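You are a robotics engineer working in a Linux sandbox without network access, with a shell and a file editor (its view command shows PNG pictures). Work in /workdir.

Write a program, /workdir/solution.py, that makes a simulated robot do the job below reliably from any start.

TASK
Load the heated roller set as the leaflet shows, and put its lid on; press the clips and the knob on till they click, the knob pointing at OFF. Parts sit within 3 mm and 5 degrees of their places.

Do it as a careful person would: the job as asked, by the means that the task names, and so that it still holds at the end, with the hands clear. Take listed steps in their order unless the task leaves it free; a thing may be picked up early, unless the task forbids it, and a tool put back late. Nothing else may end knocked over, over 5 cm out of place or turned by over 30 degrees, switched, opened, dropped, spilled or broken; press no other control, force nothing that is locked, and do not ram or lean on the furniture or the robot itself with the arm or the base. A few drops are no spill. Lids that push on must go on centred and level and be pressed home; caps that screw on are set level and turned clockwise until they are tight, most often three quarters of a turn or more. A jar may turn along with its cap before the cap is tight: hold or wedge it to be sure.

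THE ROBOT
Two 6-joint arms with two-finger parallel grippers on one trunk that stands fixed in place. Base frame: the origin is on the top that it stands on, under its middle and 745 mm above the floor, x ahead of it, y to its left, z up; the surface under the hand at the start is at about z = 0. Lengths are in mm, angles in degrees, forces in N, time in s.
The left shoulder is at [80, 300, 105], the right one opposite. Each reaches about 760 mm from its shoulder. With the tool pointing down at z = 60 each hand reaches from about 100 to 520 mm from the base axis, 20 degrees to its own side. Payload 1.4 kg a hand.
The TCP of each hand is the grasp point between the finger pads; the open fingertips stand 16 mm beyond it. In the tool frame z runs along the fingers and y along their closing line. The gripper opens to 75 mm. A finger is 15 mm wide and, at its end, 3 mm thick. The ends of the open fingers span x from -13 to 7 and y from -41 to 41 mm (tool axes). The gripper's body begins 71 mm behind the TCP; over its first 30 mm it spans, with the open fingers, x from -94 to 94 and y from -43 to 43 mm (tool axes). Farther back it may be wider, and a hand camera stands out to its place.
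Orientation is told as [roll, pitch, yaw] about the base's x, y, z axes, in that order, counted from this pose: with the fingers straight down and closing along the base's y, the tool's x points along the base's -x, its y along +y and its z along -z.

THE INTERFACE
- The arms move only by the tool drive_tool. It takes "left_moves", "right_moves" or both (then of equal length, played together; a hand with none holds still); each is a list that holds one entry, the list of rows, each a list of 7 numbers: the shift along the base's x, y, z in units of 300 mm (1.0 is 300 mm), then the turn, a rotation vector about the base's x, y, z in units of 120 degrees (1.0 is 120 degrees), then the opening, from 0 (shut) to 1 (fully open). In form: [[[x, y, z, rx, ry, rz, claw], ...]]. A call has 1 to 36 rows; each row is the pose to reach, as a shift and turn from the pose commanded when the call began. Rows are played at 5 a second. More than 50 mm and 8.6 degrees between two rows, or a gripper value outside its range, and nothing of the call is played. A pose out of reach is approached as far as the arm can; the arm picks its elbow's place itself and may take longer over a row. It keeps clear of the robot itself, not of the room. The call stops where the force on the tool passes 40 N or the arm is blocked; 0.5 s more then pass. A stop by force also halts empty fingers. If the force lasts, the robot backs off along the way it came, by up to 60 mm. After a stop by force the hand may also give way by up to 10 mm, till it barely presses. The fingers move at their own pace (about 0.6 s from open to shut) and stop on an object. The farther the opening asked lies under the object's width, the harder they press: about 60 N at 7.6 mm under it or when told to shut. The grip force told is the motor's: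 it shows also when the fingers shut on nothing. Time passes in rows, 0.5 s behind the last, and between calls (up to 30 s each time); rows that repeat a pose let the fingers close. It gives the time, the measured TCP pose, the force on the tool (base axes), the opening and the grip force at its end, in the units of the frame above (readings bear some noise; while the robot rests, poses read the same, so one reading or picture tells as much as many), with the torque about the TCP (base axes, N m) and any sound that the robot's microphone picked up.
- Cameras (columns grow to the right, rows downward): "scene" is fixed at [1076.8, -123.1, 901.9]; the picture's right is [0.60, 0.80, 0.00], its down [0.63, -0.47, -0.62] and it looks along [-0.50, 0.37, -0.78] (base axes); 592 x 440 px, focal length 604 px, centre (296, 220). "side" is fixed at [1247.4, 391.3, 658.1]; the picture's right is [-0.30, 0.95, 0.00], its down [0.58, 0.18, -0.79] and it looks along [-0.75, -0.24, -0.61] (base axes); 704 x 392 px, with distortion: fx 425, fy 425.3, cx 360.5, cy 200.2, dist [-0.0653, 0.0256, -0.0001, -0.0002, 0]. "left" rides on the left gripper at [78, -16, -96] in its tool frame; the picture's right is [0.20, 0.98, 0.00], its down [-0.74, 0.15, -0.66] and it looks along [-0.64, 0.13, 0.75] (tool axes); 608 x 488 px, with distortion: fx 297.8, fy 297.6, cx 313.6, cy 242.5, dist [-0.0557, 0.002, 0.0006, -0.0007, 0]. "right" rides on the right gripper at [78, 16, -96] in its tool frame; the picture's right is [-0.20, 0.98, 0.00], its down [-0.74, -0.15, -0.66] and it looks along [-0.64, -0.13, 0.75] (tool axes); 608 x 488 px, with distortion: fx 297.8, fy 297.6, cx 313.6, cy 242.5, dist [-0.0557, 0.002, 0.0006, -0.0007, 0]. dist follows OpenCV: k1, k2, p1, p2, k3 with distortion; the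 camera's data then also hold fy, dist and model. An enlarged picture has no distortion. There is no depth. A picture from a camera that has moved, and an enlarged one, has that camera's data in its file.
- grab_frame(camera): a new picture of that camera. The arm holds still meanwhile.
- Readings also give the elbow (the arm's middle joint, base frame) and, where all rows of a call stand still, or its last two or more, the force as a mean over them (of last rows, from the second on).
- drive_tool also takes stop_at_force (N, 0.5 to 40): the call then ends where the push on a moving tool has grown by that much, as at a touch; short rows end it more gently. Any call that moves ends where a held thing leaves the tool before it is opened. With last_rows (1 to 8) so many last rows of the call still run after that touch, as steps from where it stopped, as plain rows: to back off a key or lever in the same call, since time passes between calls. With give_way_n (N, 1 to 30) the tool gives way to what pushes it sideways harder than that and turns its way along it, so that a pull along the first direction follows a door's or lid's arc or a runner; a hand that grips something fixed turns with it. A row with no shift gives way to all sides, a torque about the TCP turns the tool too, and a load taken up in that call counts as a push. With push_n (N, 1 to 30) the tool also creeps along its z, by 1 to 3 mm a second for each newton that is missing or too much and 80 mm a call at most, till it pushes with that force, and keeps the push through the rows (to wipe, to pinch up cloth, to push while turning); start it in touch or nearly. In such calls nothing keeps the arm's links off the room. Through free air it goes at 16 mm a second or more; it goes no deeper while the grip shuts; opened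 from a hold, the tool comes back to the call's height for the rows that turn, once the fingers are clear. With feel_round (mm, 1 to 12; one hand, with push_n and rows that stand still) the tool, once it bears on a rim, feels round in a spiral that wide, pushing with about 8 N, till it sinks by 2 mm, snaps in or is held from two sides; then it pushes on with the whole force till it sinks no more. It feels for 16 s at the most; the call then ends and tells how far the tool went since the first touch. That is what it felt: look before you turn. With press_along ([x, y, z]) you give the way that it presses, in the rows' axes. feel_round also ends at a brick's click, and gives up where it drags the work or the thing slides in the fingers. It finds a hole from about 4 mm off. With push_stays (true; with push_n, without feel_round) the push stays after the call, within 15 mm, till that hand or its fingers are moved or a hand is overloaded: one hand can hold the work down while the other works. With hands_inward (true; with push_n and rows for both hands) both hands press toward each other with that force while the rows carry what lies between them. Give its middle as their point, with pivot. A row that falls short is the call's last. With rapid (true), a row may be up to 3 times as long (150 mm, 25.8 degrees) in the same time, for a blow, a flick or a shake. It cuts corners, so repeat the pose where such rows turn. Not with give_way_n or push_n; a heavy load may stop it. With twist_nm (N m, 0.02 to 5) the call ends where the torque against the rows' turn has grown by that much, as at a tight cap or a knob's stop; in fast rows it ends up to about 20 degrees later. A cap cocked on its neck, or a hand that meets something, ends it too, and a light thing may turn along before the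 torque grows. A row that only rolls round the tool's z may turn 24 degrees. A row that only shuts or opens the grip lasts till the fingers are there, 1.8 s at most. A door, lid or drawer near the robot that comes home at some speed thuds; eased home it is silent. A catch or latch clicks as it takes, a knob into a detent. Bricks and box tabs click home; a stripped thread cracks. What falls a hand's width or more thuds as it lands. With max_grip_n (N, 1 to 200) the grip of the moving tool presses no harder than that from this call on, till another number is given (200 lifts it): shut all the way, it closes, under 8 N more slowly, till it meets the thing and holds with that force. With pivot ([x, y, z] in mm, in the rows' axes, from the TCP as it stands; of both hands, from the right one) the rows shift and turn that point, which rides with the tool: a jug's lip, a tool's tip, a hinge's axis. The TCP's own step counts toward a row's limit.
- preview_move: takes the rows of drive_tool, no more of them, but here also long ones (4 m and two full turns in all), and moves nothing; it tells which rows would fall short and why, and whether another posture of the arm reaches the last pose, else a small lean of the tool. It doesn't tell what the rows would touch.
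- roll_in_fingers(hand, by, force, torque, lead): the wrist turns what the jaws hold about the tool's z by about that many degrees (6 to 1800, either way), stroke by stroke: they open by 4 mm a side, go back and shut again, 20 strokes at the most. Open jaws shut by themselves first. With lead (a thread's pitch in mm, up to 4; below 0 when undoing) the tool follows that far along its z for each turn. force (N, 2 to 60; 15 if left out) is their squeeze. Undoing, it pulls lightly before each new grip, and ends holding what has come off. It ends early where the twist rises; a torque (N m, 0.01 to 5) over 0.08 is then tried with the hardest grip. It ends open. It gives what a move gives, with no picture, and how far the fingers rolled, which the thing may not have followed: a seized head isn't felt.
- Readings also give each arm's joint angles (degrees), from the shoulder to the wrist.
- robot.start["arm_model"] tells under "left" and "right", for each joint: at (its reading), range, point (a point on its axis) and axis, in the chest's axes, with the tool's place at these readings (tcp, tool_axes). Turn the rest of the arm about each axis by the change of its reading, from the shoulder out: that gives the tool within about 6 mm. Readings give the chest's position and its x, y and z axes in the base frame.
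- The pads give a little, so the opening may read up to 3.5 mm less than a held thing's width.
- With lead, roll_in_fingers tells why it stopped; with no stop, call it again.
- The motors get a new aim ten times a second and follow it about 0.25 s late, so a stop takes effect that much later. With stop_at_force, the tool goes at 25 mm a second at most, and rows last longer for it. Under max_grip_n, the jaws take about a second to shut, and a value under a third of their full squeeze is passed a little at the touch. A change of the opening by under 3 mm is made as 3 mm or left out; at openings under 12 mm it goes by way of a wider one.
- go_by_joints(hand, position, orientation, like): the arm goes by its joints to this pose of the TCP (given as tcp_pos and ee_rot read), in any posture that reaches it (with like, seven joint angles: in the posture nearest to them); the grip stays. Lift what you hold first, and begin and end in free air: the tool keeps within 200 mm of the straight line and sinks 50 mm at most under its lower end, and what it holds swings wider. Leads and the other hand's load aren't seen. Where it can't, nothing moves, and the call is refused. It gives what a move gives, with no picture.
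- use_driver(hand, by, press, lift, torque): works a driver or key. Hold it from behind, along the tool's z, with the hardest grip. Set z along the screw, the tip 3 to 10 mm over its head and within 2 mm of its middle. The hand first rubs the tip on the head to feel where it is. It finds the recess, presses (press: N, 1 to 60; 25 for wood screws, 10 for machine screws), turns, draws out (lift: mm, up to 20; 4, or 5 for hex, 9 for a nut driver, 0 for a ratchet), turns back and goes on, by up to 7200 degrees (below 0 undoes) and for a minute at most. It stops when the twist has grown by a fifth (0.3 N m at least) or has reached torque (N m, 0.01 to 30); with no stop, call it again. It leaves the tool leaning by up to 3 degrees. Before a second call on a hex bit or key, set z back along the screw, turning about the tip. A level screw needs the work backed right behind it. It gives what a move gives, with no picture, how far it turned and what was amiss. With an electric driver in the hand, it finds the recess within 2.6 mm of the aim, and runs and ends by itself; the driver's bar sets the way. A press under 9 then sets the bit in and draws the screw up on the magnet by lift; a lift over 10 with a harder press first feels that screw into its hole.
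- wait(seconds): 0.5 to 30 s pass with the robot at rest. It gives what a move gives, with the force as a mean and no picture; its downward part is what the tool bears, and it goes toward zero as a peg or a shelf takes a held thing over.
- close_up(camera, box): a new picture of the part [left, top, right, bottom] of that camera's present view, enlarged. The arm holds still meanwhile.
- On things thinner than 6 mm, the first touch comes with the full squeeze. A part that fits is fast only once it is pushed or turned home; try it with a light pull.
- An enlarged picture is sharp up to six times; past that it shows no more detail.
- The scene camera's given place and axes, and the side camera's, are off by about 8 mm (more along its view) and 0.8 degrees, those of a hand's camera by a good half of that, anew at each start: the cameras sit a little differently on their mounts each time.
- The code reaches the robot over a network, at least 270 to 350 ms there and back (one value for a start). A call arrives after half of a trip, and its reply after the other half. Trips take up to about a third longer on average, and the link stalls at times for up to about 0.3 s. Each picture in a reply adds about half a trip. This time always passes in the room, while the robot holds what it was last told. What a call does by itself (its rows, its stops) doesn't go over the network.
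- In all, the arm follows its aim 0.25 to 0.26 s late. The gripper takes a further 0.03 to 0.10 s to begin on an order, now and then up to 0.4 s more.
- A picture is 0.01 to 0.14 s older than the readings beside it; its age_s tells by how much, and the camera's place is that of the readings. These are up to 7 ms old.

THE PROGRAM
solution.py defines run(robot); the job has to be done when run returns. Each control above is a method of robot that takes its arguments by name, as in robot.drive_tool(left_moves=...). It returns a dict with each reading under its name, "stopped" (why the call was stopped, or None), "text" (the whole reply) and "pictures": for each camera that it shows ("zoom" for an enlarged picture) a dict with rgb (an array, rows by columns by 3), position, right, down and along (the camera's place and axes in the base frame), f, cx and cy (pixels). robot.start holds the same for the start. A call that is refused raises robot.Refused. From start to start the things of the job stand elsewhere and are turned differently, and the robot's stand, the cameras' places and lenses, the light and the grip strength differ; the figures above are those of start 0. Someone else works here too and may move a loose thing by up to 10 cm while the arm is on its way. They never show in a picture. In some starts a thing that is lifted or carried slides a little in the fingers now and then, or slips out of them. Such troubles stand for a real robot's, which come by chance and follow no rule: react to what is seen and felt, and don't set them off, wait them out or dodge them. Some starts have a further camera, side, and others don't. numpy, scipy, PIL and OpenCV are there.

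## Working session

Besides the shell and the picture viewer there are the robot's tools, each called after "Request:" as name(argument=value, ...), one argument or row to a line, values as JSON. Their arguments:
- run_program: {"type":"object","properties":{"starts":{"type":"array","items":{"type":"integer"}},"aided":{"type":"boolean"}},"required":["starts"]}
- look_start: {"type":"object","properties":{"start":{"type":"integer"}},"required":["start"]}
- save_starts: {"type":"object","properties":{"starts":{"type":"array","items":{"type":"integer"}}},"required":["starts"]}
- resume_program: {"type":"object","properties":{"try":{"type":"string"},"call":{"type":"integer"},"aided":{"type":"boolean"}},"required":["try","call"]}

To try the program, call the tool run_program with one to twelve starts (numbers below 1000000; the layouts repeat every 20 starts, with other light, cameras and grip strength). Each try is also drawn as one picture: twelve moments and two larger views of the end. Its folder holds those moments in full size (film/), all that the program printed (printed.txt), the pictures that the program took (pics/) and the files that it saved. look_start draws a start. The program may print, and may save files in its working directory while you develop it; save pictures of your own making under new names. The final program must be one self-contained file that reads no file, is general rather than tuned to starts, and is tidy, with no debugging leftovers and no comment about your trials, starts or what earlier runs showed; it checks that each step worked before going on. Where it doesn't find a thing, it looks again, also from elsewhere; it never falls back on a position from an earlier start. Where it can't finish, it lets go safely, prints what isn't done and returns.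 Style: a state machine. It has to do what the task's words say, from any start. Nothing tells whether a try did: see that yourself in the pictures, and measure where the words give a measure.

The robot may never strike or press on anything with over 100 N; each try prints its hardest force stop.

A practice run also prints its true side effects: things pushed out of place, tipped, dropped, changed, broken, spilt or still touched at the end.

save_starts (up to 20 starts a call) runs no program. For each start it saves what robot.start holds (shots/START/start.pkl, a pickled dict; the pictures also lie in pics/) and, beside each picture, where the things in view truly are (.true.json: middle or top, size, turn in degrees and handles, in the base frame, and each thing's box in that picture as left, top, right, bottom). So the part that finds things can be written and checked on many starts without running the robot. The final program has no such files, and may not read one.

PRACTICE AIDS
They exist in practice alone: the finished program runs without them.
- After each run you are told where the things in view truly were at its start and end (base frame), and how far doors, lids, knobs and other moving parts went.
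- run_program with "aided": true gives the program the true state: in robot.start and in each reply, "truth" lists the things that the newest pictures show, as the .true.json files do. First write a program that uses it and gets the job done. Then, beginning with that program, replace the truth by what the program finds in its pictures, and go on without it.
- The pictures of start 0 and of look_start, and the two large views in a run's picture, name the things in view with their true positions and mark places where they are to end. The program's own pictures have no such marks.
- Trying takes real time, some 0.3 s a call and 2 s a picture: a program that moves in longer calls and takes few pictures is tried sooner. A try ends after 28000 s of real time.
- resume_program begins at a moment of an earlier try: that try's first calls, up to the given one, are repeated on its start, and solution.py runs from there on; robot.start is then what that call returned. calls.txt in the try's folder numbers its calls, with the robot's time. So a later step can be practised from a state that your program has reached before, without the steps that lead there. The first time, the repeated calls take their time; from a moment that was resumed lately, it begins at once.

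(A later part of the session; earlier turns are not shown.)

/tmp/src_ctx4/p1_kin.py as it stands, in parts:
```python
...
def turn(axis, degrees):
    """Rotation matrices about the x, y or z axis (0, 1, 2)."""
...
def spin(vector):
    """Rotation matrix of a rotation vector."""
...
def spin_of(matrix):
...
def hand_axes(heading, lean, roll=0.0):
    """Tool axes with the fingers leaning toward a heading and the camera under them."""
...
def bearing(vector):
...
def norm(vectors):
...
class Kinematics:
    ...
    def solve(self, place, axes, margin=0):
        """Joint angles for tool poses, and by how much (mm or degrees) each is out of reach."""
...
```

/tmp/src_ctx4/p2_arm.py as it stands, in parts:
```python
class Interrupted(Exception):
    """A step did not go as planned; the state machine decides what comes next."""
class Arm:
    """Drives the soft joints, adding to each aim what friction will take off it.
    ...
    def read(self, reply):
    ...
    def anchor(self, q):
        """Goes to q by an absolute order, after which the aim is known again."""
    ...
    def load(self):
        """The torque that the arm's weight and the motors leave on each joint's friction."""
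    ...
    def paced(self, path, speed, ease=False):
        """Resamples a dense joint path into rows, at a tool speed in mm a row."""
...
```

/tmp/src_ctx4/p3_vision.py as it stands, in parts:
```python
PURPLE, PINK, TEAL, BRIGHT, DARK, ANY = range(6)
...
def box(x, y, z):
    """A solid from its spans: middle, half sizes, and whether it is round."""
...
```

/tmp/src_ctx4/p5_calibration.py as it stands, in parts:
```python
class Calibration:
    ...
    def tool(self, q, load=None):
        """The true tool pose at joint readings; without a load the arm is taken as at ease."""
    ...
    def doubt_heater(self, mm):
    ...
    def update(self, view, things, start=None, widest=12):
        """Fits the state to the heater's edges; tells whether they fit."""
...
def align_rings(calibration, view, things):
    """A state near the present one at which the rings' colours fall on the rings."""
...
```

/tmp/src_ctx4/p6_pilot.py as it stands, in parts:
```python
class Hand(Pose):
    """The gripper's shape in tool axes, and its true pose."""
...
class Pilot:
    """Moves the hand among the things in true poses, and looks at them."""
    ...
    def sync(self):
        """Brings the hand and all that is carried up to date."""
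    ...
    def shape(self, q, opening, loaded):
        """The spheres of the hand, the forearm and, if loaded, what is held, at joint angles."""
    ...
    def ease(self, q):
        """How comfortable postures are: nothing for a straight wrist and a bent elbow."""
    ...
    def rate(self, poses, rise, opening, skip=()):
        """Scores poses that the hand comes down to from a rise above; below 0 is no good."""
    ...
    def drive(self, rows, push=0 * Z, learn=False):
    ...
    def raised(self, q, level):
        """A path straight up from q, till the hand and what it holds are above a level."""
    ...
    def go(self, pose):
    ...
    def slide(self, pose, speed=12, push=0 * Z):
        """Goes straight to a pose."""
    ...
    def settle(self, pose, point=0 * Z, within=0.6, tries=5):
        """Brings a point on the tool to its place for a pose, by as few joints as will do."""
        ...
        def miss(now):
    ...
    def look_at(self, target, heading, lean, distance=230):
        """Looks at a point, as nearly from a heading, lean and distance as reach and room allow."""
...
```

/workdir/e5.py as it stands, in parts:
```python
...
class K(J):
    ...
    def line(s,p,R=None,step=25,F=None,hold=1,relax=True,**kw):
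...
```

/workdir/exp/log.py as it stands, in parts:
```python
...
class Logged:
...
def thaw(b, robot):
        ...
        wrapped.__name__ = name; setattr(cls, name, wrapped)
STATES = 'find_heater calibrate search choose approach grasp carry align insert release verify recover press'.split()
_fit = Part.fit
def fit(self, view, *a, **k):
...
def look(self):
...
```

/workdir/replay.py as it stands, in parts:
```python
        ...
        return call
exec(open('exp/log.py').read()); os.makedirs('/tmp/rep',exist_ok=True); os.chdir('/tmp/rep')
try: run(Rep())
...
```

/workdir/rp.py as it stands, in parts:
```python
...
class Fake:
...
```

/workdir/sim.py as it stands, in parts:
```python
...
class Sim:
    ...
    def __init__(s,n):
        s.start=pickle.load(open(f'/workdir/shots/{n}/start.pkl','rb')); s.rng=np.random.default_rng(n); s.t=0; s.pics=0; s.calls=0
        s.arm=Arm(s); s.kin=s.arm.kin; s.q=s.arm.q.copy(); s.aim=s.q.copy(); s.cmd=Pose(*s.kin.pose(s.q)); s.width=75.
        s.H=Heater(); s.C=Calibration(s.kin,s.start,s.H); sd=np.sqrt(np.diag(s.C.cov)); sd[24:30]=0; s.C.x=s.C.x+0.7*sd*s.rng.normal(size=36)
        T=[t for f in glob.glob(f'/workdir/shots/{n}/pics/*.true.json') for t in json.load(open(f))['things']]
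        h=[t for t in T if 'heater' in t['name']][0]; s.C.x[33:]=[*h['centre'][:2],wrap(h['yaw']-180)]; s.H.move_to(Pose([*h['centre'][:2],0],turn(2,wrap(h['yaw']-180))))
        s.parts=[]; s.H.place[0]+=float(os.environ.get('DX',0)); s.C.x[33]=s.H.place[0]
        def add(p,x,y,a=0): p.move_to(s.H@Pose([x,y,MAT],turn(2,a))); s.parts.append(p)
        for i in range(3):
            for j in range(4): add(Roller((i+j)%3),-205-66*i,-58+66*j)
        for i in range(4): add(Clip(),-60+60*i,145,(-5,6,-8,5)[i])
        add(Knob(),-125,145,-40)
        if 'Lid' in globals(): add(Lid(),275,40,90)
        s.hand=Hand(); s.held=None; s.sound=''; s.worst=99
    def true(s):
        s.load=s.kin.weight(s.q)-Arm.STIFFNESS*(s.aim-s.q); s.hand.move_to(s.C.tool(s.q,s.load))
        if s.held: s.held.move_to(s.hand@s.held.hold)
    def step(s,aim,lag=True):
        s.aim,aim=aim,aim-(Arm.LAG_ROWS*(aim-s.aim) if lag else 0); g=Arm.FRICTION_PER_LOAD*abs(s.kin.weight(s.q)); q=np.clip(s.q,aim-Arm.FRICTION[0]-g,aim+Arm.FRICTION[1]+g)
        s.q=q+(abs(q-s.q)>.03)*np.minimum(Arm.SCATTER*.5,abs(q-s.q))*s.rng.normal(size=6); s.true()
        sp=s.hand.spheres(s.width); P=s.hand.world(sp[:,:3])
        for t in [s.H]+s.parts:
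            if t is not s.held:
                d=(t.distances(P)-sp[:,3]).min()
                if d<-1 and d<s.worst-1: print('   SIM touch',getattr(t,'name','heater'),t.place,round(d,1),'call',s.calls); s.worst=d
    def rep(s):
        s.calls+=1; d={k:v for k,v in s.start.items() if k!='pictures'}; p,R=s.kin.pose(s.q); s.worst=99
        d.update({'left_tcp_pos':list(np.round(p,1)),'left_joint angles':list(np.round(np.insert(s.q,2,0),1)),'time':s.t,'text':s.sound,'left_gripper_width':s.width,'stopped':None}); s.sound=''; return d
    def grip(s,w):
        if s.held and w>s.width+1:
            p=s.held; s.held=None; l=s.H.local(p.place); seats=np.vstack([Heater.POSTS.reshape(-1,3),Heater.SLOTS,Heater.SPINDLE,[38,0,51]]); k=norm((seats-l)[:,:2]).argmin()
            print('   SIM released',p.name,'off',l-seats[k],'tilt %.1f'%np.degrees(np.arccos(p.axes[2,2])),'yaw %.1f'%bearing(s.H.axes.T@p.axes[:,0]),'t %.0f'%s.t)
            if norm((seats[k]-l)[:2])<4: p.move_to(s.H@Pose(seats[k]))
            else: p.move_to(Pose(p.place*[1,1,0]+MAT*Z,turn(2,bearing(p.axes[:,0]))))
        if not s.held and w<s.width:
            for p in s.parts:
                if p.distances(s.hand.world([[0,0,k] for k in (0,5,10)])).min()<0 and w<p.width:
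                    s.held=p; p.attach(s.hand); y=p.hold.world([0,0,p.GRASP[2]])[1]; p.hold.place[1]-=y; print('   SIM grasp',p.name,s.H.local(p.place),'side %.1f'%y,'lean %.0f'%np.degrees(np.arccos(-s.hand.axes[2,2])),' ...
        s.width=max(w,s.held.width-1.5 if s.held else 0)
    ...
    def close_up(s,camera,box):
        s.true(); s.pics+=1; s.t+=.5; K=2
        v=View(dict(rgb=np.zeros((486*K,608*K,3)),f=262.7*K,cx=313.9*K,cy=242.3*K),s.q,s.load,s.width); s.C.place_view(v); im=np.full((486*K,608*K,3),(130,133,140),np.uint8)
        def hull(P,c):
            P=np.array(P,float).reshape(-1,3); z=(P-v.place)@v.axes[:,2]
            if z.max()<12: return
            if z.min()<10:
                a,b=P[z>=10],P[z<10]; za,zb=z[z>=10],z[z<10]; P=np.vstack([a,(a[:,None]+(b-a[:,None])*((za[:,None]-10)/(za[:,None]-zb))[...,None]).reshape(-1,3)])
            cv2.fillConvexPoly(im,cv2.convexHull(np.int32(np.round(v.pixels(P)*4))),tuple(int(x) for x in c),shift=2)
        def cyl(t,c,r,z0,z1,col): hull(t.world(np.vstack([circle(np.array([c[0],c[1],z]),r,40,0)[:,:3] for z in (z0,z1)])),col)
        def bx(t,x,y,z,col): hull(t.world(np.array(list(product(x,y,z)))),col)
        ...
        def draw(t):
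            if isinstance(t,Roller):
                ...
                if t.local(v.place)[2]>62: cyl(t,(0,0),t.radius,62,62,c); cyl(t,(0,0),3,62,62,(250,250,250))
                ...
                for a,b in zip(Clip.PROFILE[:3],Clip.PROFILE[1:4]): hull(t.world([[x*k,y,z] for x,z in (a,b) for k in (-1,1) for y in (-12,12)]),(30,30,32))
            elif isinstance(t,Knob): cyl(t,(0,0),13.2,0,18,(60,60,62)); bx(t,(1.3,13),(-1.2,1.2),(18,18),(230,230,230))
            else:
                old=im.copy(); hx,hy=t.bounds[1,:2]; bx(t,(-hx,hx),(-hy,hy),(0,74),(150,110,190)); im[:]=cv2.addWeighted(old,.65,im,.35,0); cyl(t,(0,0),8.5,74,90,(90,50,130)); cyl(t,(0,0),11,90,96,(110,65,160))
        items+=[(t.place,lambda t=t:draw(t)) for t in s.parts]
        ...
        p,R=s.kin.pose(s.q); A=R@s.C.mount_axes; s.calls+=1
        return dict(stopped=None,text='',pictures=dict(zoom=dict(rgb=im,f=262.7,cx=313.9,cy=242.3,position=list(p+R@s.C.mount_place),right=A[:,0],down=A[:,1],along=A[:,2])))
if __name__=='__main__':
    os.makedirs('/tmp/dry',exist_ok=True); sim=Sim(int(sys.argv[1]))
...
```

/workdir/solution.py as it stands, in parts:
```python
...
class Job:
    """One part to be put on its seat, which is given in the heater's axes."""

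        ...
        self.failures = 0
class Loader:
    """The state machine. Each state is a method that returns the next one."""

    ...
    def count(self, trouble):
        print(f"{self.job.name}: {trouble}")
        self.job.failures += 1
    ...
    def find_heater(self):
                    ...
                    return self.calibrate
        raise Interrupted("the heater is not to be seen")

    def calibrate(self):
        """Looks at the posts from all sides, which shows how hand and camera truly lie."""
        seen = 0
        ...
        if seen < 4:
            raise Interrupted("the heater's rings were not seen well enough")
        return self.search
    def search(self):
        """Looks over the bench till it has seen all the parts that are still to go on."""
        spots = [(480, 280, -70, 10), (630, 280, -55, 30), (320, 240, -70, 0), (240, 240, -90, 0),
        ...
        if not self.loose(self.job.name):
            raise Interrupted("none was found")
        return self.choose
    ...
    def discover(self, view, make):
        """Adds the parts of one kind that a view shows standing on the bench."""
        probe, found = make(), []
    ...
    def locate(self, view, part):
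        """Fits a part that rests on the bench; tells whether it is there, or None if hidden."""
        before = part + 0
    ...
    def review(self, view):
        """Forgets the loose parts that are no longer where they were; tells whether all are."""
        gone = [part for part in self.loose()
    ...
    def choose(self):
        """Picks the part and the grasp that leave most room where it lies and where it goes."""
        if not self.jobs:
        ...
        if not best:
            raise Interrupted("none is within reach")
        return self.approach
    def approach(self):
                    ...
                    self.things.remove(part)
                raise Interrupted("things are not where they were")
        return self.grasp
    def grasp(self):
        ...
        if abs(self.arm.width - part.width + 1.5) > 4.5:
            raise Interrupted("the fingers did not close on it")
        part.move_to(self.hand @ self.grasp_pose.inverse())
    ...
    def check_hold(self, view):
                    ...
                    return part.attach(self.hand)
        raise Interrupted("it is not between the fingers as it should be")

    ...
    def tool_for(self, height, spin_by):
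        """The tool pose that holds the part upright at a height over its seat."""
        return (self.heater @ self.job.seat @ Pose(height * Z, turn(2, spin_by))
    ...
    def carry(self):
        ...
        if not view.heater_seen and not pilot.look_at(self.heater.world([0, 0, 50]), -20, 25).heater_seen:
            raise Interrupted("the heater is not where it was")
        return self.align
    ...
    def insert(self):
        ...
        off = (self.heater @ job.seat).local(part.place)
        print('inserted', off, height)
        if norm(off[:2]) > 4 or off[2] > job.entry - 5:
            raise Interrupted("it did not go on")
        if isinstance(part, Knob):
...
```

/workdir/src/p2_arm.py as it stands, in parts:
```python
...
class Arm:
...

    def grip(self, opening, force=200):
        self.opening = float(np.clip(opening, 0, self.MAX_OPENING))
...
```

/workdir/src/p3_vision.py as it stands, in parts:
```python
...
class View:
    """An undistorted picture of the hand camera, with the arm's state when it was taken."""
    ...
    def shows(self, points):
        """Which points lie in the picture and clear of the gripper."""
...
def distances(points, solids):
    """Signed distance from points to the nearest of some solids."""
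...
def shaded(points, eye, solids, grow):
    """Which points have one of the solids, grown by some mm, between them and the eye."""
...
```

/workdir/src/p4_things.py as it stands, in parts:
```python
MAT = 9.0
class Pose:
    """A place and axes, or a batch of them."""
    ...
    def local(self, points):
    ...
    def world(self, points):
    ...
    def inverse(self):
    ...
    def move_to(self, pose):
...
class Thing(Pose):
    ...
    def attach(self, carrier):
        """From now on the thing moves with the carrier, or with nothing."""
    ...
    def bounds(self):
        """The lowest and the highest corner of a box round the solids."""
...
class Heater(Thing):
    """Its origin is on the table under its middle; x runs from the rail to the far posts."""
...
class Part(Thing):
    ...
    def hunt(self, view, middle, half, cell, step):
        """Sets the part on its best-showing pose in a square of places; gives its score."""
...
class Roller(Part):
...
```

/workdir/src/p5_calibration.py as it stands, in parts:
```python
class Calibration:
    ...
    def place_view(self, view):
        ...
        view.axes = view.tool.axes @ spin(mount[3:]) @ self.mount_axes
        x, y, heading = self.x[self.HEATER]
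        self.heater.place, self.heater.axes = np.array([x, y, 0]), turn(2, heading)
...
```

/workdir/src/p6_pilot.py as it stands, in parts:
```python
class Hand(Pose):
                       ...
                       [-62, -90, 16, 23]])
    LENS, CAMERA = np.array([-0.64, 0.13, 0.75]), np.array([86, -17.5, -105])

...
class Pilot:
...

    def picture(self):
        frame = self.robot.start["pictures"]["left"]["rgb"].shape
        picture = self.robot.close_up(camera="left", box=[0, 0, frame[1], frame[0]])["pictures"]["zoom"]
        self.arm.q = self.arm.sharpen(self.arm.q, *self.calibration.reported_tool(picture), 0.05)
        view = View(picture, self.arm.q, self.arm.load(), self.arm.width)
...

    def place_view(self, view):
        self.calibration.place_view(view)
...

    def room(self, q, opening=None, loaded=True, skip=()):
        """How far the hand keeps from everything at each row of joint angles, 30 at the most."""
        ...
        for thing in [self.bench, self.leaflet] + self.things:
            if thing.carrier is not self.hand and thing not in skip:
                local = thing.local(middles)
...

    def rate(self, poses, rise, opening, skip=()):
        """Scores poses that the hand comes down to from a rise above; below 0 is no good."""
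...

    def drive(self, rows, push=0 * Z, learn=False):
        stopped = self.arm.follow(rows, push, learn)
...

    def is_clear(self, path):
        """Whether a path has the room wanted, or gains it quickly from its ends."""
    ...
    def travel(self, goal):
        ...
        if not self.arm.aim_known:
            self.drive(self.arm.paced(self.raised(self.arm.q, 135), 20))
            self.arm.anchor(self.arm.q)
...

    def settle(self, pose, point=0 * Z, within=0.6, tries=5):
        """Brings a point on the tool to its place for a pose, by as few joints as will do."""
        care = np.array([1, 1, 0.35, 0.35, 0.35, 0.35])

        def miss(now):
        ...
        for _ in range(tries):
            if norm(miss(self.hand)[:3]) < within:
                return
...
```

View /workdir/v/a.png

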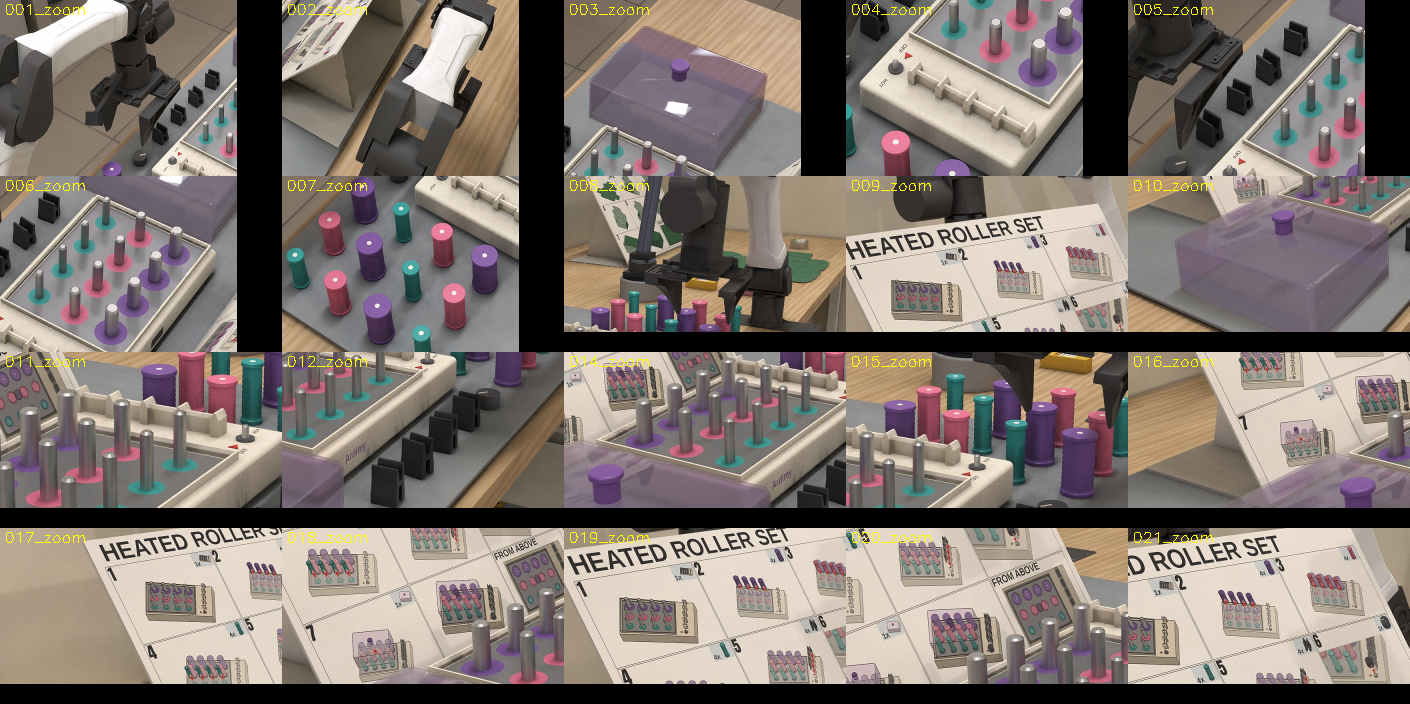

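```bash
cd /workdir && cat > ed.py <<'E'
def sub(f,a,b,n=1):
    f=f if '/' in f or '.' in f else __import__('glob').glob(f'/workdir/src/{f}_*.py')[0]
    s=open(f).read(); assert s.count(a)>=1,(f,a); assert n==0 or s.count(a)==1,('many',a); s=s.replace(a,b); open(f,'w').write(s)
def between(f,a,b,new):
    f=f if '/' in f or '.' in f else __import__('glob').glob(f'/workdir/src/{f}_*.py')[0]
    s=open(f).read(); i=s.index(a); j=s.index(b,i+1) if b else len(s); open(f,'w').write(s[:i]+new+s[j:])
E
python3 - <<'E'
from ed import *
between('p5','    def place_view(self, view):','        x, y, heading','''    def camera(self, tool):
        mount = self.x[self.MOUNT]
        return tool @ Pose(self.mount_place + mount[:3], spin(mount[3:]) @ self.mount_axes)

    def place_view(self, view):
        view.tool = self.tool(view.q, view.load)
        camera = self.camera(view.tool)
        view.place, view.axes = camera.place, camera.axes
''')
between('p6','    def picture(self):','        self.arm.q = self.arm.sharpen','''    def picture(self, point=None, half=0):
        """The whole view of the hand's camera, or so many mm round a point, enlarged."""
        lens = self.robot.start["pictures"]["left"]
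        size = np.array(lens["rgb"].shape[1::-1])
        middle = span = size / 2
        if half:
            x, y, depth = self.calibration.camera(self.hand).local(point)
            span = span * np.clip(lens["f"] * half / depth / span[1], 0.2, 1)
            middle = np.array([lens["cx"], lens["cy"]]) + lens["f"] * np.array([x, y]) / depth
            middle = np.clip(middle, span, size - span)
        frame = np.r_[middle - span, middle + span].astype(int).tolist()
        picture = self.robot.close_up(camera="left", box=frame)["pictures"]["zoom"]
''')
between('p6','    def rate(self','    def drive(','''    def rate(self, poses, rise, opening, loaded=False):
        """Scores poses that the hand comes down to from a rise above; below 0 is no good."""
        (low, short), (high, high_short) = (self.calibration.solve(poses + up * Z)
                                            for up in (0, rise))
        fine = (np.maximum(short, high_short) < 0.1) & (np.minimum(low, high)[..., 2] > 34)
        scores = np.full(fine.shape, -100.0)
        if fine.any():
            room = np.minimum(*(self.room(q[fine], opening, loaded) for q in (low, high)))
            comfort = np.minimum(self.ease(low[fine]), self.ease(high[fine]))
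            scores[fine] = np.where(room > 4, np.minimum(room, 22) + 30 + comfort, room - 5)
        return scores

''')
sub('p6',"def room(self, q, opening=None, loaded=True, skip=()):","def room(self, q, opening=None, loaded=True):")
sub('p6',"if thing.carrier is not self.hand and thing not in skip:","if thing.carrier is not self.hand:")
sub('p6','''    def is_clear(self, path):''','''    def rise(self, level, speed=14):
        self.drive(self.arm.paced(self.raised(self.arm.q, level), speed))

    def is_clear(self, path):''')
sub('p6',"self.drive(self.arm.paced(self.raised(self.arm.q, 135), 20))","self.rise(135)")
sub('p6','''    def settle(self, pose, point=0 * Z, within=0.6, tries=5):
        """Brings a point on the tool to its place for a pose, by as few joints as will do."""
        care = np.array([1, 1, 0.35, 0.35, 0.35, 0.35])
''','''    def settle(self, pose, point=0 * Z, within=0.6, tries=5, lever=0.35):
        """Brings a point on the tool to its place for a pose, by as few joints as will do."""
        care = np.array([1, 1, 0.35, 0.35, 0.35, lever])
''')
sub('p6',"if norm(miss(self.hand)[:3]) < within:","if norm(miss(self.hand)[[0, 1, 2, 5]]) < within:")
sub('p6','''    def grip(self, opening''','''    def drag(self, shift):
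        """Draws what the fingers hold over the bench, pulling as hard as it takes."""
        start, way, force = self.hand + 0, shift / norm(shift), 7.0
        for _ in range(16):
            gone = (self.hand.place - start.place) @ way
            step = min(10, norm(shift) - gone)
            if step < 2.5 or force > 30:
                break
            self.slide(start + (gone + step) * way, speed=4, push=force * way)
            force += 0.3 * (gone + step - (self.hand.place - start.place) @ way)
        self.drive([self.arm.q])

    def grip(self, opening''')
E
cat > src/p7_task.py <<'E'


class Job:
    """One part to be put on its seat, which is given in the heater's axes."""

    def __init__(self, make, seat):
        self.make, self.seat = make, Pose(seat)
        self.name = make().name
        self.failures = 0


class Loader:
    """The state machine. Each state is a method that returns the next one."""

    MAX_FAILURES = 7
    # Where the camera looks for parts: x, y, heading, lean.
    SPOTS = [(480, 280, -70, 10), (630, 280, -55, 30), (760, 190, -25, 30), (320, 240, -70, 0),
             (240, 240, -90, 0), (240, 110, -90, 0), (330, 110, -70, 0), (450, 40, -40, 20)]

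    def __init__(self, robot):
        self.pilot = Pilot(robot)
        self.arm, self.hand, self.heater = self.pilot.arm, self.pilot.hand, self.pilot.heater
        self.things = self.pilot.things
        self.jobs = ([Job(partial(Roller, size), post) for size in range(3)
                      for post in Heater.POSTS[size][::-1]]
                     + [Job(Clip, slot) for slot in Heater.SLOTS]
                     + [Job(Knob, Heater.SPINDLE), Job(Lid, Heater.LID_SEAT)])
        self.part = self.grasp_pose = None
        self.searches = self.spin = self.pull = 0

    @property
    def job(self):
        return self.jobs[0]

    @property
    def seat(self):
        return self.heater @ self.job.seat

    def run(self, state=None):
        state = state or self.find_heater
        while state:
            try:
                state = state()
            except (Interrupted, self.pilot.robot.Refused) as trouble:
                state = self.count(trouble)

    def count(self, trouble):
        print(f"{self.job.name}: {trouble}")
        self.job.failures += 1
        return self.recover if self.job.failures < self.MAX_FAILURES else None

    def loose(self, name=None):
        return [thing for thing in self.things if isinstance(thing, Part) and not thing.carrier
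                and name in (None, thing.name)]

    # Finding things

    def find_heater(self):
        pilot, calibration = self.pilot, self.pilot.calibration
        if self.heater in self.things:
            self.things.remove(self.heater)
        for heading, reach in ((-20, 400), (-20, 340), (5, 400), (-45, 400), (-20, 460)):
            place = pilot.kin.base + turn(2, heading) @ [reach, 0, 190]
            q = calibration.solve(Pose(place, hand_axes(heading, 22)))[0]
            if self.arm.aim_known:
                pilot.drive(self.arm.paced(np.linspace(self.arm.q, q, 10), 35, ease=True))
            else:
                self.arm.anchor(q)
            view = pilot.picture()
            score, rough = find_heater(view)
            if score > 0.15:
                calibration.x[calibration.HEATER] = rough
                calibration.doubt_heater(30)
                pilot.place_view(view)
                if calibration.update(view, [], align_rings(calibration, view, [])):
                    self.things.append(self.heater)
                    pilot.sync()
                    return self.calibrate
        raise Interrupted("the heater is not to be seen")

    def calibrate(self):
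        """Looks at the posts from all sides, which shows how hand and camera truly lie."""
        seen = 0
        for x, heading, lean, distance in ((20, -40, 20, 260), (0, -85, 15, 240), (60, -30, 45, 280),
                                           (90, -10, 55, 230), (0, 10, 25, 250), (-30, 40, 15, 230),
                                           (-70, -10, 5, 230)):
            target = self.heater.world([x, 0, Heater.DECK])
            seen += self.pilot.look_at(target, heading, lean, distance).heater_seen
        if seen < 4:
            raise Interrupted("the heater's rings were not seen well enough")
        return self.search

    def search(self):
        """Looks over the bench till it has seen all the parts that are still to go on."""
        spots = self.SPOTS
        if self.part:
            spots = sorted(spots, key=lambda spot: norm(self.part.place[:2] - spot[:2]))
        swing = (0, 35, -30)[self.searches % 3]
        self.searches += 1
        for x, y, heading, lean in spots:
            view = self.pilot.look_at(np.array([x, y, 30]), heading + swing, lean + abs(swing) / 3)
            self.review(view)
            for job in {job.name: job for job in self.missing()}.values():
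                self.discover(view, job.make)
            if not self.missing():
                break
        if not self.loose(self.job.name):
            raise Interrupted("none was found")
        return self.choose

    def missing(self):
        return [job for job in self.jobs
                if len(self.loose(job.name)) < sum(other.name == job.name for other in self.jobs)]

    def discover(self, view, make):
        """Adds the parts of one kind that a view shows standing on the bench."""
        probe, found = make(), []
        tiles = np.array(list(product(range(120, 921, 40), range(-40, 381, 40), [MAT])))
        tiles = tiles[view.shows(tiles + probe.bounds.mean(0)) & (norm(tiles - view.place) < 420)]
        cell = probe.CELL
        for tile in tiles:
            if probe.hunt(view, tile, 20, cell, probe.TURN_STEP) > 0.2:
                score = probe.hunt(view, probe.place, 1.125 * cell, 0.375 * cell,
                                   min(probe.TURN_STEP, 30) / 2.5)
                found.append((score, probe + 0))
        for _, pose in sorted(found, key=lambda item: -item[0]):
            part = make()
            part.move_to(pose)
            if all(thing.distances(part.world(part.skin)).min() > -3 for thing in self.things):
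                fitting, in_sight = part.fit(view, self.things, reach=0.75 * cell)
                if fitting > 0.7 and in_sight > 0.6:
                    self.things.append(part)

    def locate(self, view, part):
        """Fits a part that rests on the bench; tells whether it is there, or None if hidden."""
        before = part + 0
        if part.axes[2, 2] > 0.9 and part.place[2] < MAT + 6:
            part.move_to(Pose(part.place * [1, 1, 0] + MAT * Z, turn(2, bearing(part.axes[:, 0]))))
        fitting, in_sight = part.fit(view, self.things)
        if fitting > 0.55 and in_sight > 0.35:
            return True
        part.move_to(before)
        return False if in_sight > 0.7 and fitting < 0.35 else None

    def review(self, view):
        """Forgets the loose parts that are no longer where they were; tells whether all are."""
        gone = [part for part in self.loose()
                if norm(part.place - view.place) < 330 and self.locate(view, part) is False]
        for part in gone:
            self.things.remove(part)
        return not gone

    # Fetching a part

    def putting_scores(self, probe):
        """How well each of a part's grasps does at the seat, in the best of its like turns."""
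        grasps, _, spins = probe.grasps()
        scores = self.pilot.rate((self.seat + probe.DEPTHS[1] * Z) @ grasps,
                                 probe.HOVER + 5 - probe.DEPTHS[1], probe.width + probe.RELEASE)
        alike = (spins[0][:, None] - spins[0]) % probe.SYMMETRY == 0
        return np.where(alike, scores[:, None], -100).max(-1)

    def best_grasp(self, part, putting):
        """The score and pose of the best grasp among those with a putting score."""
        grasps, leans, _ = part.grasps()
        usable = putting > 0
        grasps = Pose(grasps.place[usable], grasps.axes[usable])
        taking = self.pilot.rate(part @ grasps, 38, part.width + 16)
        if not (taking > 0).any():
            return 0, None
        eyes = (part @ grasps + 15 * Z).world(self.pilot.calibration.mount_place)
        hidden = np.any([shaded(other.local(eyes * 0 + part.middle), other.local(eyes),
                                other.solids, 6) for other in self.things if other is not part], 0)
        scores = (taking > 0) * (60 + taking + putting[usable] - 0.35 * leans[usable] - 10 * hidden)
        return scores.max(), Pose(grasps.place[scores.argmax()], grasps.axes[scores.argmax()])

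    def choose(self):
        """Picks the part and the grasp that leave most room where it lies and where it goes."""
        parts = self.loose(self.job.name)
        if not parts:
            return self.search
        direct = self.putting_scores(parts[0])
        for putting in (direct, np.ones_like(direct)):
            choices = [(*self.best_grasp(part, putting), part) for part in parts]
            score, self.grasp_pose, self.part = max(choices, key=lambda choice: choice[0])
            if score:
                return self.approach
        if isinstance(self.part, Lid):
            return self.stretch
        raise Interrupted("none is within reach")

    def stretch(self):
        """Plans to take a far lid with the fingertips, and the room that the camera needs."""
        pilot, lid = self.pilot, self.part
        heading = bearing(lid.place - pilot.kin.base)
        lean, roll, depth, drop = np.array(list(product(
            range(56, 89, 2), (0, -8), (8, 5, 3, 1, -1, -3, -5, -7), (1, 3, 6)))).T
        axes = hand_axes(heading, lean, roll)
        poses = Pose(lid.world((lid.HEAD - drop[:, None]) * Z)
                     + (depth[:, None] - Hand.TIP) * axes[..., 2], axes)
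        q, short = pilot.calibration.solve(poses)
        merit = (np.interp(depth, (-7, 0, 5, 8), (-24, -5, 0, 0.5)) + np.interp(drop, (1, 3), (-2, 0))
                 + 0.3 * roll - 0.1 * lean + 0.2 * np.minimum(q[:, 2], 36))
        fine, home, best = np.flatnonzero(short < 0.1), self.heater + 0, -np.inf
        for pull in (0, 10, 20, 30, 36, 42, 48, 56, 66, 80) if len(fine) else ():
            self.heater.move_to(home @ Pose(-pull * X))
            pilot.sync()
            room = pilot.room(q[fine], lid.width + 16)
            scores = (merit[fine] + np.interp(room, (-20, 0, 4, 9), (-100, -10, -3, 0))
                      - 0.06 * pull - 2 * (pull > 0))
            if scores.max() > best and room[scores.argmax()] > -3:
                best, self.pull, pick = scores.max(), pull, fine[scores.argmax()]
        self.heater.move_to(home)
        pilot.sync()
        if best == -np.inf:
            raise Interrupted("it is out of reach")
        print("stretch", self.pull, lean[pick], roll[pick], depth[pick], drop[pick], best, q[pick])
        self.grasp_pose = lid.inverse() @ Pose(poses.place[pick], poses.axes[pick])
        return self.move_heater if self.pull else self.approach

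    def move_heater(self):
        """Draws the heater toward the robot by the nearest roller on its middle line."""
        pilot, handle = self.pilot, Roller(PINK)
        handle.move_to(self.heater @ Pose(Heater.POSTS[PINK, 0]))
        pose = handle @ Pose(handle.GRASP - 4 * Z, hand_axes(0, 26))
        self.arm.opening = handle.width + 14
        pilot.go(pose + 36 * Z)
        if not pilot.look().heater_seen:
            raise Interrupted("the heater is not where it was")
        pilot.slide(pose)
        pilot.settle(pose, within=1.2, tries=2)
        pilot.grip(0)
        start = self.hand.place
        try:
            pilot.drag(-self.pull * self.heater.axes[:, 0])
        finally:
            pilot.calibration.x[pilot.calibration.HEATER][:2] += (self.hand.place - start)[:2]
            pilot.calibration.doubt_heater(4)
            pilot.grip(handle.width + 14)
        pilot.rise(135)
        if not pilot.look_at(self.heater.world([0, 0, 50]), -25, 15).heater_seen:
            raise Interrupted("the heater is not where it was")
        return self.choose

    def approach(self):
        pilot, part = self.pilot, self.part
        self.arm.opening = part.width + 16
        for rise in (65 if isinstance(part, Lid) else 38, 0):
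            target = part @ self.grasp_pose + rise * Z
            pilot.go(target) if rise else pilot.slide(target)
            view = pilot.look()
            if not self.review(view) or rise and not self.locate(view, part):
                if part in self.things:
                    self.things.remove(part)
                raise Interrupted("things are not where they were")
        return self.grasp

    def grasp(self):
        pilot, part = self.pilot, self.part
        pilot.settle(part @ self.grasp_pose, within=1.3, tries=3)
        pilot.grip(0)
        if not part.width - 9 < self.arm.width < part.width + 3:
            raise Interrupted("the fingers did not close on it")
        part.attach(self.hand)
        part.hold.place[1] -= part.hold.world(part.GRASP[2] * Z)[1]
        self.arm.payload = part.weight
        pilot.slide(self.hand + 25 * Z)
        return self.carry

    def check_hold(self, view):
        """Measures how the part lies between the fingers, taking it as unmoved if that fits."""
        part, best = self.part, 0.4
        if self.arm.width < part.width - 9:
            raise Interrupted("it slipped out")
        if part.bounds[1, 2] < 40:
            view = self.pilot.picture(part.middle, 28)
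        before, found = part + 0, None
        for spread, reach in (([1.5, 0.7, 1.5, 0.6, 1.2, part.TWIST], 3),
                              ([6, 1.5, 6, 1, 10, 3 * part.TWIST], 10)):
            fitting = part.fit(view, self.things, np.array(spread), self.hand.axes, reach)[0]
            if fitting > best + 0.15:
                best, found = fitting, part + 0
            part.move_to(before)
        if not found:
            raise Interrupted("it is not between the fingers as it should be")
        part.move_to(found)
        part.attach(self.hand)

    def set_down(self):
        """Puts the part on a free spot near the robot, to take it anew from there."""
        pilot, part = self.pilot, self.part
        spots = np.array(list(product(range(200, 421, 15), range(20, 261, 20), range(0, 360, 10))))
        rests = Pose(np.c_[spots[:, :2], np.full(len(spots), MAT)], turn(2, spots[:, 2]))
        q, short = pilot.calibration.solve(rests @ part.hold.inverse())
        order = np.argsort(0.02 * norm(spots[:, :2] - [290, 170]) - pilot.ease(q))
        order, putting, held = order[short[order] < 0.1], self.putting_scores(part), part + 0
        for first in range(0, len(order), 40):
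            batch = order[first:first + 40]
            tools = Pose(rests.place[batch], rests.axes[batch]) @ part.hold.inverse()
            for i in batch[pilot.rate(tools + 14 * Z, 50, part.width + 16, loaded=True) > 32]:
                part.move_to(Pose(rests.place[i], rests.axes[i]))
                rest, score = part + 0, self.best_grasp(part, putting)[0]
                part.move_to(held)
                if score:
                    return self.lower(rest)
        raise Interrupted("there is no room to set it down")

    def lower(self, rest):
        pilot, part = self.pilot, self.part
        pose = rest @ part.hold.inverse()
        pilot.go(pose + 20 * Z)
        pilot.settle(pose + 10 * Z, within=2, tries=2)
        pilot.slide(pose + -1 * Z, speed=6)
        self.let_go(16)
        part.attach(None)
        pilot.rise(part.place[2] + part.bounds[1, 2] + 15)
        pilot.look_at(part.middle, bearing(part.place - pilot.kin.base), 0, 260)
        return self.choose

    def let_go(self, gap):
        if self.arm.payload:
            self.arm.payload = 0.0
            self.pilot.drive([self.arm.q])
        self.pilot.grip(self.arm.width + gap + 1.5)

    # Putting it on

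    def tool_for(self, height, spin_by=None):
        """The tool pose that holds the part upright at a height over its seat."""
        axes = turn(2, self.spin if spin_by is None else spin_by)
        return self.seat @ Pose(height * Z, axes) @ self.part.hold.inverse()

    def carry(self):
        pilot, part = self.pilot, self.part
        spins = np.arange(0, 360, part.SYMMETRY)
        scores = pilot.rate(self.tool_for(part.DEPTHS[1], spins), part.HOVER - part.DEPTHS[1],
                            part.width + part.RELEASE)
        if scores.max() < 0:
            return self.set_down
        self.spin = spins[scores.argmax()]
        over = self.tool_for(part.HOVER + 16)
        back = over.axes[:, 2] * [1, 1, 0]
        pilot.go(over + -100 * back * norm(back))
        view = pilot.look()
        self.check_hold(view)
        if view.heater_due and not view.heater_seen:
            if not pilot.look_at(self.heater.world([0, 0, 50]), -20, 25).heater_seen:
                raise Interrupted("the heater is not where it was")
        return self.align

    def align(self):
        pilot, part = self.pilot, self.part
        pilot.go(self.tool_for(part.HOVER))
        self.check_hold(pilot.look())
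        if part.HOVER > part.ENTRY + 15:
            pilot.settle(self.tool_for(part.HOVER - 6), part.hold.place, 2, 2, part.LEVER)
            pilot.slide(self.tool_for(part.ENTRY + 9))
            self.check_hold(pilot.look())
        pilot.settle(self.tool_for(part.ENTRY + 3.5), part.hold.place, 0.45 + 0.45 * part.LEVER, 5,
                     part.LEVER)
        return self.insert

    def insert(self):
        pilot, part = self.pilot, self.part
        self.arm.clicked = False
        heights = np.arange(part.DEPTHS[0], part.DEPTHS[1] + 1, 2.0)
        roomy = pilot.rate(self.tool_for(0) + heights[:, None] * Z, 0, part.width + part.RELEASE) > 0
        height = heights[roomy][0] if roomy.any() else heights[-1]
        pilot.settle(self.tool_for(part.ENTRY - 5), part.hold.place, 0, 1, part.LEVER)
        pilot.slide(self.tool_for(height), speed=8)
        pilot.calibration.doubt_heater(0.3)
        off = self.seat.local(part.place)
        print('inserted', off, height)
        if off[2] > part.ENTRY - 4:
            raise Interrupted("it did not go on")
        if isinstance(part, Knob):
            self.push_home(self.tool_for(1))
        return self.release

    def push_home(self, pose):
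        """Presses toward a pose, harder and harder and rocking at last, till it clicks."""
        for force, rock in ((12, 0), (22, 0), (31, 0), (38, 0), (38, 2), (38, -2), (43, 0)):
            q = self.pilot.calibration.solve(pose @ Pose(axes=turn(1, rock)))[0]
            if self.arm.clicked or self.arm.follow([q], -force * Z):
                break
            self.pilot.sync(); print('pushed', force, self.arm.force, self.hand.place - pose.place, self.arm.clicked)
        self.pilot.drive([self.arm.q])

    def release(self):
        pilot, part = self.pilot, self.part
        self.let_go(part.RELEASE)
        part.move_to(self.seat)
        part.attach(self.heater)
        pilot.rise(part.place[2] + part.bounds[1, 2] + 15)
        return self.press if part.CLICKS and not self.arm.clicked else self.verify

    def press(self):
        """Takes the part anew, with the hand nearly upright, and presses it home."""
        pilot, part = self.pilot, self.part
        self.arm.opening = part.width + 4
        pilot.go(self.seat @ part.PRESS + 22 * Z)
        pilot.look()
        if not self.is_seated(pilot.picture(part.middle, 35), 6):
            raise Interrupted("it is not on its seat")
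        pose = self.seat @ part.PRESS
        pilot.settle(pose + 15 * Z, within=0.9, tries=3)
        pilot.slide(pose, speed=6)
        pilot.grip(0)
        self.push_home(pose)
        if not self.arm.clicked:
            raise Interrupted("it did not click")
        return self.release

    def is_seated(self, view, within=4):
        """Whether a view shows the part on its seat, give or take some mm."""
        part = self.part
        part.move_to(self.seat)
        fitting, in_sight = part.fit(view, self.things, np.array([1.5, 1.5, 4, 1.5, 1.5, 3]))
        off = self.seat.local(part.place)
        print("seated", part.name, round(fitting, 2), round(in_sight, 2), off, spin_of(self.seat.axes.T @ part.axes))
        return fitting > 0.55 and in_sight > 0.3 and abs(off).max() < within

    def verify(self):
        pilot, part = self.pilot, self.part
        for heading in (None, -50, 10):
            view = pilot.look() if heading is None else pilot.look_at(part.middle, heading, 20, 190)
            if isinstance(part, Knob):
                view = pilot.picture(part.middle, 28)
            if self.is_seated(view):
                self.jobs.pop(0)
                return self.choose if self.jobs else self.finish
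        raise Interrupted("it is not on its seat")

    def finish(self):
        self.pilot.go(Pose(self.pilot.kin.base + [300, 0, 220], hand_axes(-10, 15)))

    def recover(self):
        pilot, part = self.pilot, self.part
        if pilot.held and self.arm.width > part.width - 9:
            pilot.rise(130)
            return self.carry
        if part in self.things and part.carrier:
            self.things.remove(part)
        self.arm.payload = 0.0
        pilot.grip(max(self.arm.opening, self.arm.width + 6))
        pilot.rise(135)
        return self.search if self.heater in self.things else self.find_heater


def run(robot):
    Loader(robot).run()
E
python3 - <<'E'
from ed import *
sub('p6','''    LENS, CAMERA =''','''    TIP = 16.0
    LENS, CAMERA =''')
sub('exp/log.py',"STATES = 'find_heater calibrate search choose approach grasp carry align insert release verify recover press'.split()","STATES = 'find_heater calibrate search choose stretch move_heater approach grasp set_down carry align insert release verify recover press finish'.split()")
# mock: zoom, heard, lid, heater drag
sub('sim.py',"'text':s.sound,","'text':'','heard':s.sound,")
sub('sim.py',"v=View(dict(rgb=np.zeros((486*K,608*K,3)),f=262.7*K,cx=313.9*K,cy=242.3*K)","F,CX,CY=(262.7,313.9,242.3) if box[2]-box[0]>600 else (lambda z:(297.8*z,(313.6-box[0])*z,(242.5-box[1])*z))(608/(box[2]-box[0]))\n        v=View(dict(rgb=np.zeros((486*K,608*K,3)),f=F*K,cx=CX*K,cy=CY*K)")
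sub('sim.py',"f=262.7,cx=313.9,cy=242.3,position","f=F,cx=CX,cy=CY,position")
sub('sim.py',"cyl(t,(0,0),13.2,0,18,(60,60,62)); bx(t,(1.3,13),(-1.2,1.2),(18,18)","cyl(t,(0,0),13.2,0,16.8,(60,60,62)); bx(t,(1.3,13),(-1.3,1.3),(16.8,16.8)")
sub('sim.py',"(0,74),(150,110,190)); im[:]=cv2.addWeighted(old,.65,im,.35,0); cyl(t,(0,0),8.5,74,90,(90,50,130)); cyl(t,(0,0),11,90,96,","(0,72),(150,110,190)); im[:]=cv2.addWeighted(old,.6,im,.4,0); cyl(t,(0,0),11,72,90,(90,50,130)); cyl(t,(0,0),13.8,90,95.5,")
sub('sim.py',"        if s.held: s.held.move_to(s.hand@s.held.hold)","""        if s.held and s.fixed:
            d=(s.hand@s.held.hold).place-s.held.place; d[2]=0
            if isinstance(s.held,Roller):
                for t in [s.H]+[t for t in s.parts if t.place[2]>45]: t.place=t.place+d
        elif s.held: s.held.move_to(s.hand@s.held.hold)""")
sub('sim.py',"        s.aim,aim=aim,aim-","        s.aim,aim=aim,aim-s.push-")
sub('sim.py',"s.hand=Hand(); s.held=None;","s.hand=Hand(); s.held=None; s.fixed=False; s.push=0;")
sub('sim.py',"s.held=p; p.attach(s.hand);","s.held=p; s.fixed=p.place[2]>45 and not isinstance(p,Lid); p.attach(s.hand);")
sub('sim.py',"for k in (0,5,10)]","for k in (0,5,10,15)]")
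sub('sim.py',"if __name__=='__main__':","""_follow=Arm.follow
def follow(self,path,push=0*Z,learn=False):
    s=getattr(self.robot,'r',self.robot)
    if push[2]<-20: s.sound='snap'
    keep=self.payload; self.payload=0; r=_follow(self,path,0*Z,learn); self.payload=keep; return r
Arm.follow=follow
if __name__=='__main__':""")
E
python3 sim.py 15 exp/log.py > /tmp/o.txt; grep -v "^  look\|^    fit\|^\[" /tmp/o.txt | cut -c1-170 | tail -50; tail -30 /tmp/o.txt | cut -c1-170
```

```text
   SIM grasp small roller [-271.    8.    9.] side -0.0 lean 44 heading -27
inserted [1.7 0.3 7.2] 4.0
   SIM released small roller off [1.7 0.3 7.3] tilt 0.4 yaw 16.7 t 404
seated small roller 1.0 0.36 [-1.  -0.   0.5] [-0.1  0.1 -0. ]
   SIM grasp small roller [-337.  -58.    9.] side 0.4 lean 32 heading -48
inserted [0.4 0.7 4.3] 4.0
   SIM released small roller off [0.4 0.9 4.1] tilt 0.5 yaw 37.0 t 436
seated small roller 0.69 0.58 [-2.   0.   0.9] [-0.1  0.7 -0. ]
   SIM grasp small roller [-337.  140.    9.] side 0.1 lean 24 heading 24
inserted [1.8 0.1 4.7] 4.0
   SIM released small roller off [2.2 0.1 4.1] tilt 0.2 yaw -34.6 t 465
seated small roller 0.61 0.66 [-1.2 -0.   0.9] [-0.   0.1 -0. ]
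   SIM grasp clip [-60. 145.   9.] side 0.2 lean 16 heading -6
inserted [ 0.4 -0.1  5.5] 6.0
   SIM released clip off [0.5 0.  5.5] tilt 0.1 yaw 0.2 t 493
seated clip 1.0 0.68 [-0.3 -0.   0.1] [ 0.   0.  -0.2]
   SIM grasp clip [-118.   -72.    51.2] side 0.3 lean 13 heading -1
pushed 12 [-0.6  0.1  0.7] [ 0.8 -0.2  0.8] False
SOUND 276 snap
pushed 22 [-0.6  0.1  0.7] [ 0.8 -0.2  0.8] True
   SIM released clip off [0. 0. 0.] tilt 0.0 yaw 0.0 t 511
seated clip 1.0 0.91 [-0.9 -0.   0.7] [ 0.  -0.1 -0.3]
   SIM grasp clip [  0. 145.   9.] side 0.1 lean 16 heading 5
inserted [-0.6  0.9  5.2] 6.0
   SIM released clip off [-0.4  0.8  5.2] tilt 0.2 yaw 0.4 t 545
seated clip 1.0 0.66 [-0.4  0.2  0.1] [-0.   0.  -0.3]
   SIM grasp clip [-118.   -38.    51.2] side 0.2 lean 13 heading 1
pushed 12 [-0.6  0.1  0.7] [0.3 0.1 0.9] False
SOUND 307 snap
pushed 22 [-0.6  0.1  0.7] [0.3 0.2 1.1] True
   SIM released clip off [0. 0. 0.] tilt 0.0 yaw 0.0 t 562
seated clip 1.0 0.91 [-0.9  0.3  0.7] [ 0.2 -0.1 -0.4]
   SIM grasp clip [ 60. 145.   9.] side 0.5 lean 32 heading -8
inserted [-0.7  0.7  5.2] 6.0
   SIM released clip off [-0.7  0.7  5.3] tilt 0.3 yaw 0.3 t 597
seated clip 1.0 0.66 [-0.2  0.   0.1] [-0.   0.1 -0.1]
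   SIM grasp clip [-118.    -4.    51.2] side 0.2 lean 13 heading 0
pushed 12 [-0.6  0.1  0.7] [ 0.1  0.  -0.4] False
SOUND 339 snap
pushed 22 [-0.6  0.1  0.7] [ 0.1  0.  -0.4] True
   SIM released clip off [0. 0. 0.] tilt 0.0 yaw 0.0 t 617
seated clip 1.0 0.91 [-0.7 -0.   0.7] [-0.1 -0.2 -0.4]
clip: none is within reach
clip: none is within reach
clip: none is within reach
clip: none is within reach
clip: none is within reach
clip: none is within reach
clip: none is within reach
sim time 663 pics 109 calls 367 cpu 29
[345 624s] search
  look #347 due seen 100.0 1.0 2.1 at [553.8 294.2 117. ] lean 42 heading -20
[347 628s] choose
clip: none is within reach
[347 628s] recover
[349 632s] search
  look #351 due seen 109.0 1.0 0.1 at [574.7 332.3 117.9] lean 40 heading -56
[351 635s] choose
clip: none is within reach
[351 635s] recover
[353 639s] search
  look #355 due seen 89.0 1.0 2.3 at [577.2 308.  129.9] lean 30 heading -39
[355 642s] choose
clip: none is within reach
[355 642s] recover
[357 645s] search
  look #359 due seen 98.0 1.0 0.9 at [554.2 293.6 114.7] lean 42 heading -20
[359 648s] choose
clip: none is within reach
[359 648s] recover
[361 652s] search
  look #363 due seen 114.0 1.0 0.1 at [575.6 332.8 118.7] lean 40 heading -55
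[363 656s] choose
clip: none is within reach
[363 656s] recover
[365 659s] search
  look #367 due seen 96.0 1.0 0.9 at [576.7 307.3 129.6] lean 30 heading -39
[367 662s] choose
clip: none is within reach
sim time 663 pics 109 calls 367 cpu 29
```

```bash
cd /workdir && cat > st.py <<'E'
"""load a pickled Loader: st(path, state, k=-1)"""
from rv import *
exec(open('/workdir/exp/log.py').read().split("QUIET =")[0])
def states(d): return pickle.load(open(d+'/states.pkl','rb'))
def st(d,state,k=-1):
    S=states(d); key=[x for x in S if x[1]==state][k]; R=Logged(Fake(pickle.load(open('/workdir/shots/15/start.pkl','rb')))); return thaw(S[key],R)
E
python3 - <<'E'
from st import *
L=st('/tmp/dry','choose'); P=L.pilot
c=L.loose('clip')[0]; print(c.place, L.heater.place, P.calibration.x[:6])
for dx in (0,10,20,30):
  c.place[0]+=10*(dx>0)
  print('dx',dx)
  for lean in range(40,64,4):
    g=Pose(c.GRASP,hand_axes(0,lean)); f=c if c.axes[0,0]>0 else c@Pose(axes=turn(2,180))
    out=[]
    for up in (0,38):
        q,sh=P.calibration.solve(f@g+up*Z); out+=['%5.1f el %5.1f room %5.1f'%(sh,q[2],P.room(q[None],40,False)[0])]
    print(lean,out)
E
```

```text
[669.9 286.1   9.2] [549.7 141.5   0. ] [ 0.  -0.2  0.  -0.7  0.8  1. ]
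dx 0
40 [' 39.5 el  23.6 room  -7.8', ' 52.1 el  23.6 room  30.0']
44 [' 30.9 el  23.6 room -24.3', ' 43.2 el  23.6 room  28.4']
48 [' 22.3 el  23.6 room -27.6', ' 34.3 el  23.6 room  30.0']
52 [' 13.7 el  23.6 room -16.5', ' 25.3 el  23.6 room  30.0']
56 ['  5.0 el  23.6 room   3.0', ' 16.1 el  23.6 room  30.0']
60 ['  0.0 el  30.9 room  -5.7', '  6.6 el  23.6 room  30.0']
dx 10
40 [' 49.0 el  23.6 room  11.8', ' 61.3 el  23.6 room  30.0']
44 [' 40.4 el  23.6 room  -6.5', ' 52.4 el  23.6 room  30.0']
48 [' 31.7 el  23.6 room -24.8', ' 43.5 el  23.6 room  28.9']
52 [' 23.1 el  23.6 room -27.7', ' 34.5 el  23.6 room  30.0']
56 [' 14.3 el  23.6 room -19.2', ' 25.2 el  23.6 room  30.0']
60 ['  5.4 el  23.6 room  -7.0', ' 15.7 el  23.6 room  27.5']
dx 20
40 [' 58.4 el  23.6 room   3.1', ' 70.5 el  23.6 room  30.0']
44 [' 49.8 el  23.6 room  16.5', ' 61.7 el  23.6 room  30.0']
48 [' 41.1 el  23.6 room  -4.4', ' 52.7 el  23.6 room  30.0']
52 [' 32.4 el  23.6 room -25.0', ' 43.6 el  23.6 room  30.0']
56 [' 23.7 el  23.6 room -28.1', ' 34.4 el  23.6 room  30.0']
60 [' 14.7 el  23.6 room -21.1', ' 24.9 el  23.6 room  24.8']
dx 30
40 [' 67.9 el  23.6 room  -6.6', ' 79.8 el  23.6 room  30.0']
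44 [' 59.2 el  23.6 room   6.9', ' 70.9 el  23.6 room  30.0']
48 [' 50.6 el  23.6 room  10.4', ' 62.0 el  23.6 room  30.0']
52 [' 41.9 el  23.6 room  -0.4', ' 52.9 el  23.6 room  30.0']
56 [' 33.0 el  23.6 room -25.1', ' 43.6 el  23.6 room  28.9']
60 [' 24.1 el  23.6 room -29.0', ' 34.1 el  23.6 room  22.2']
```

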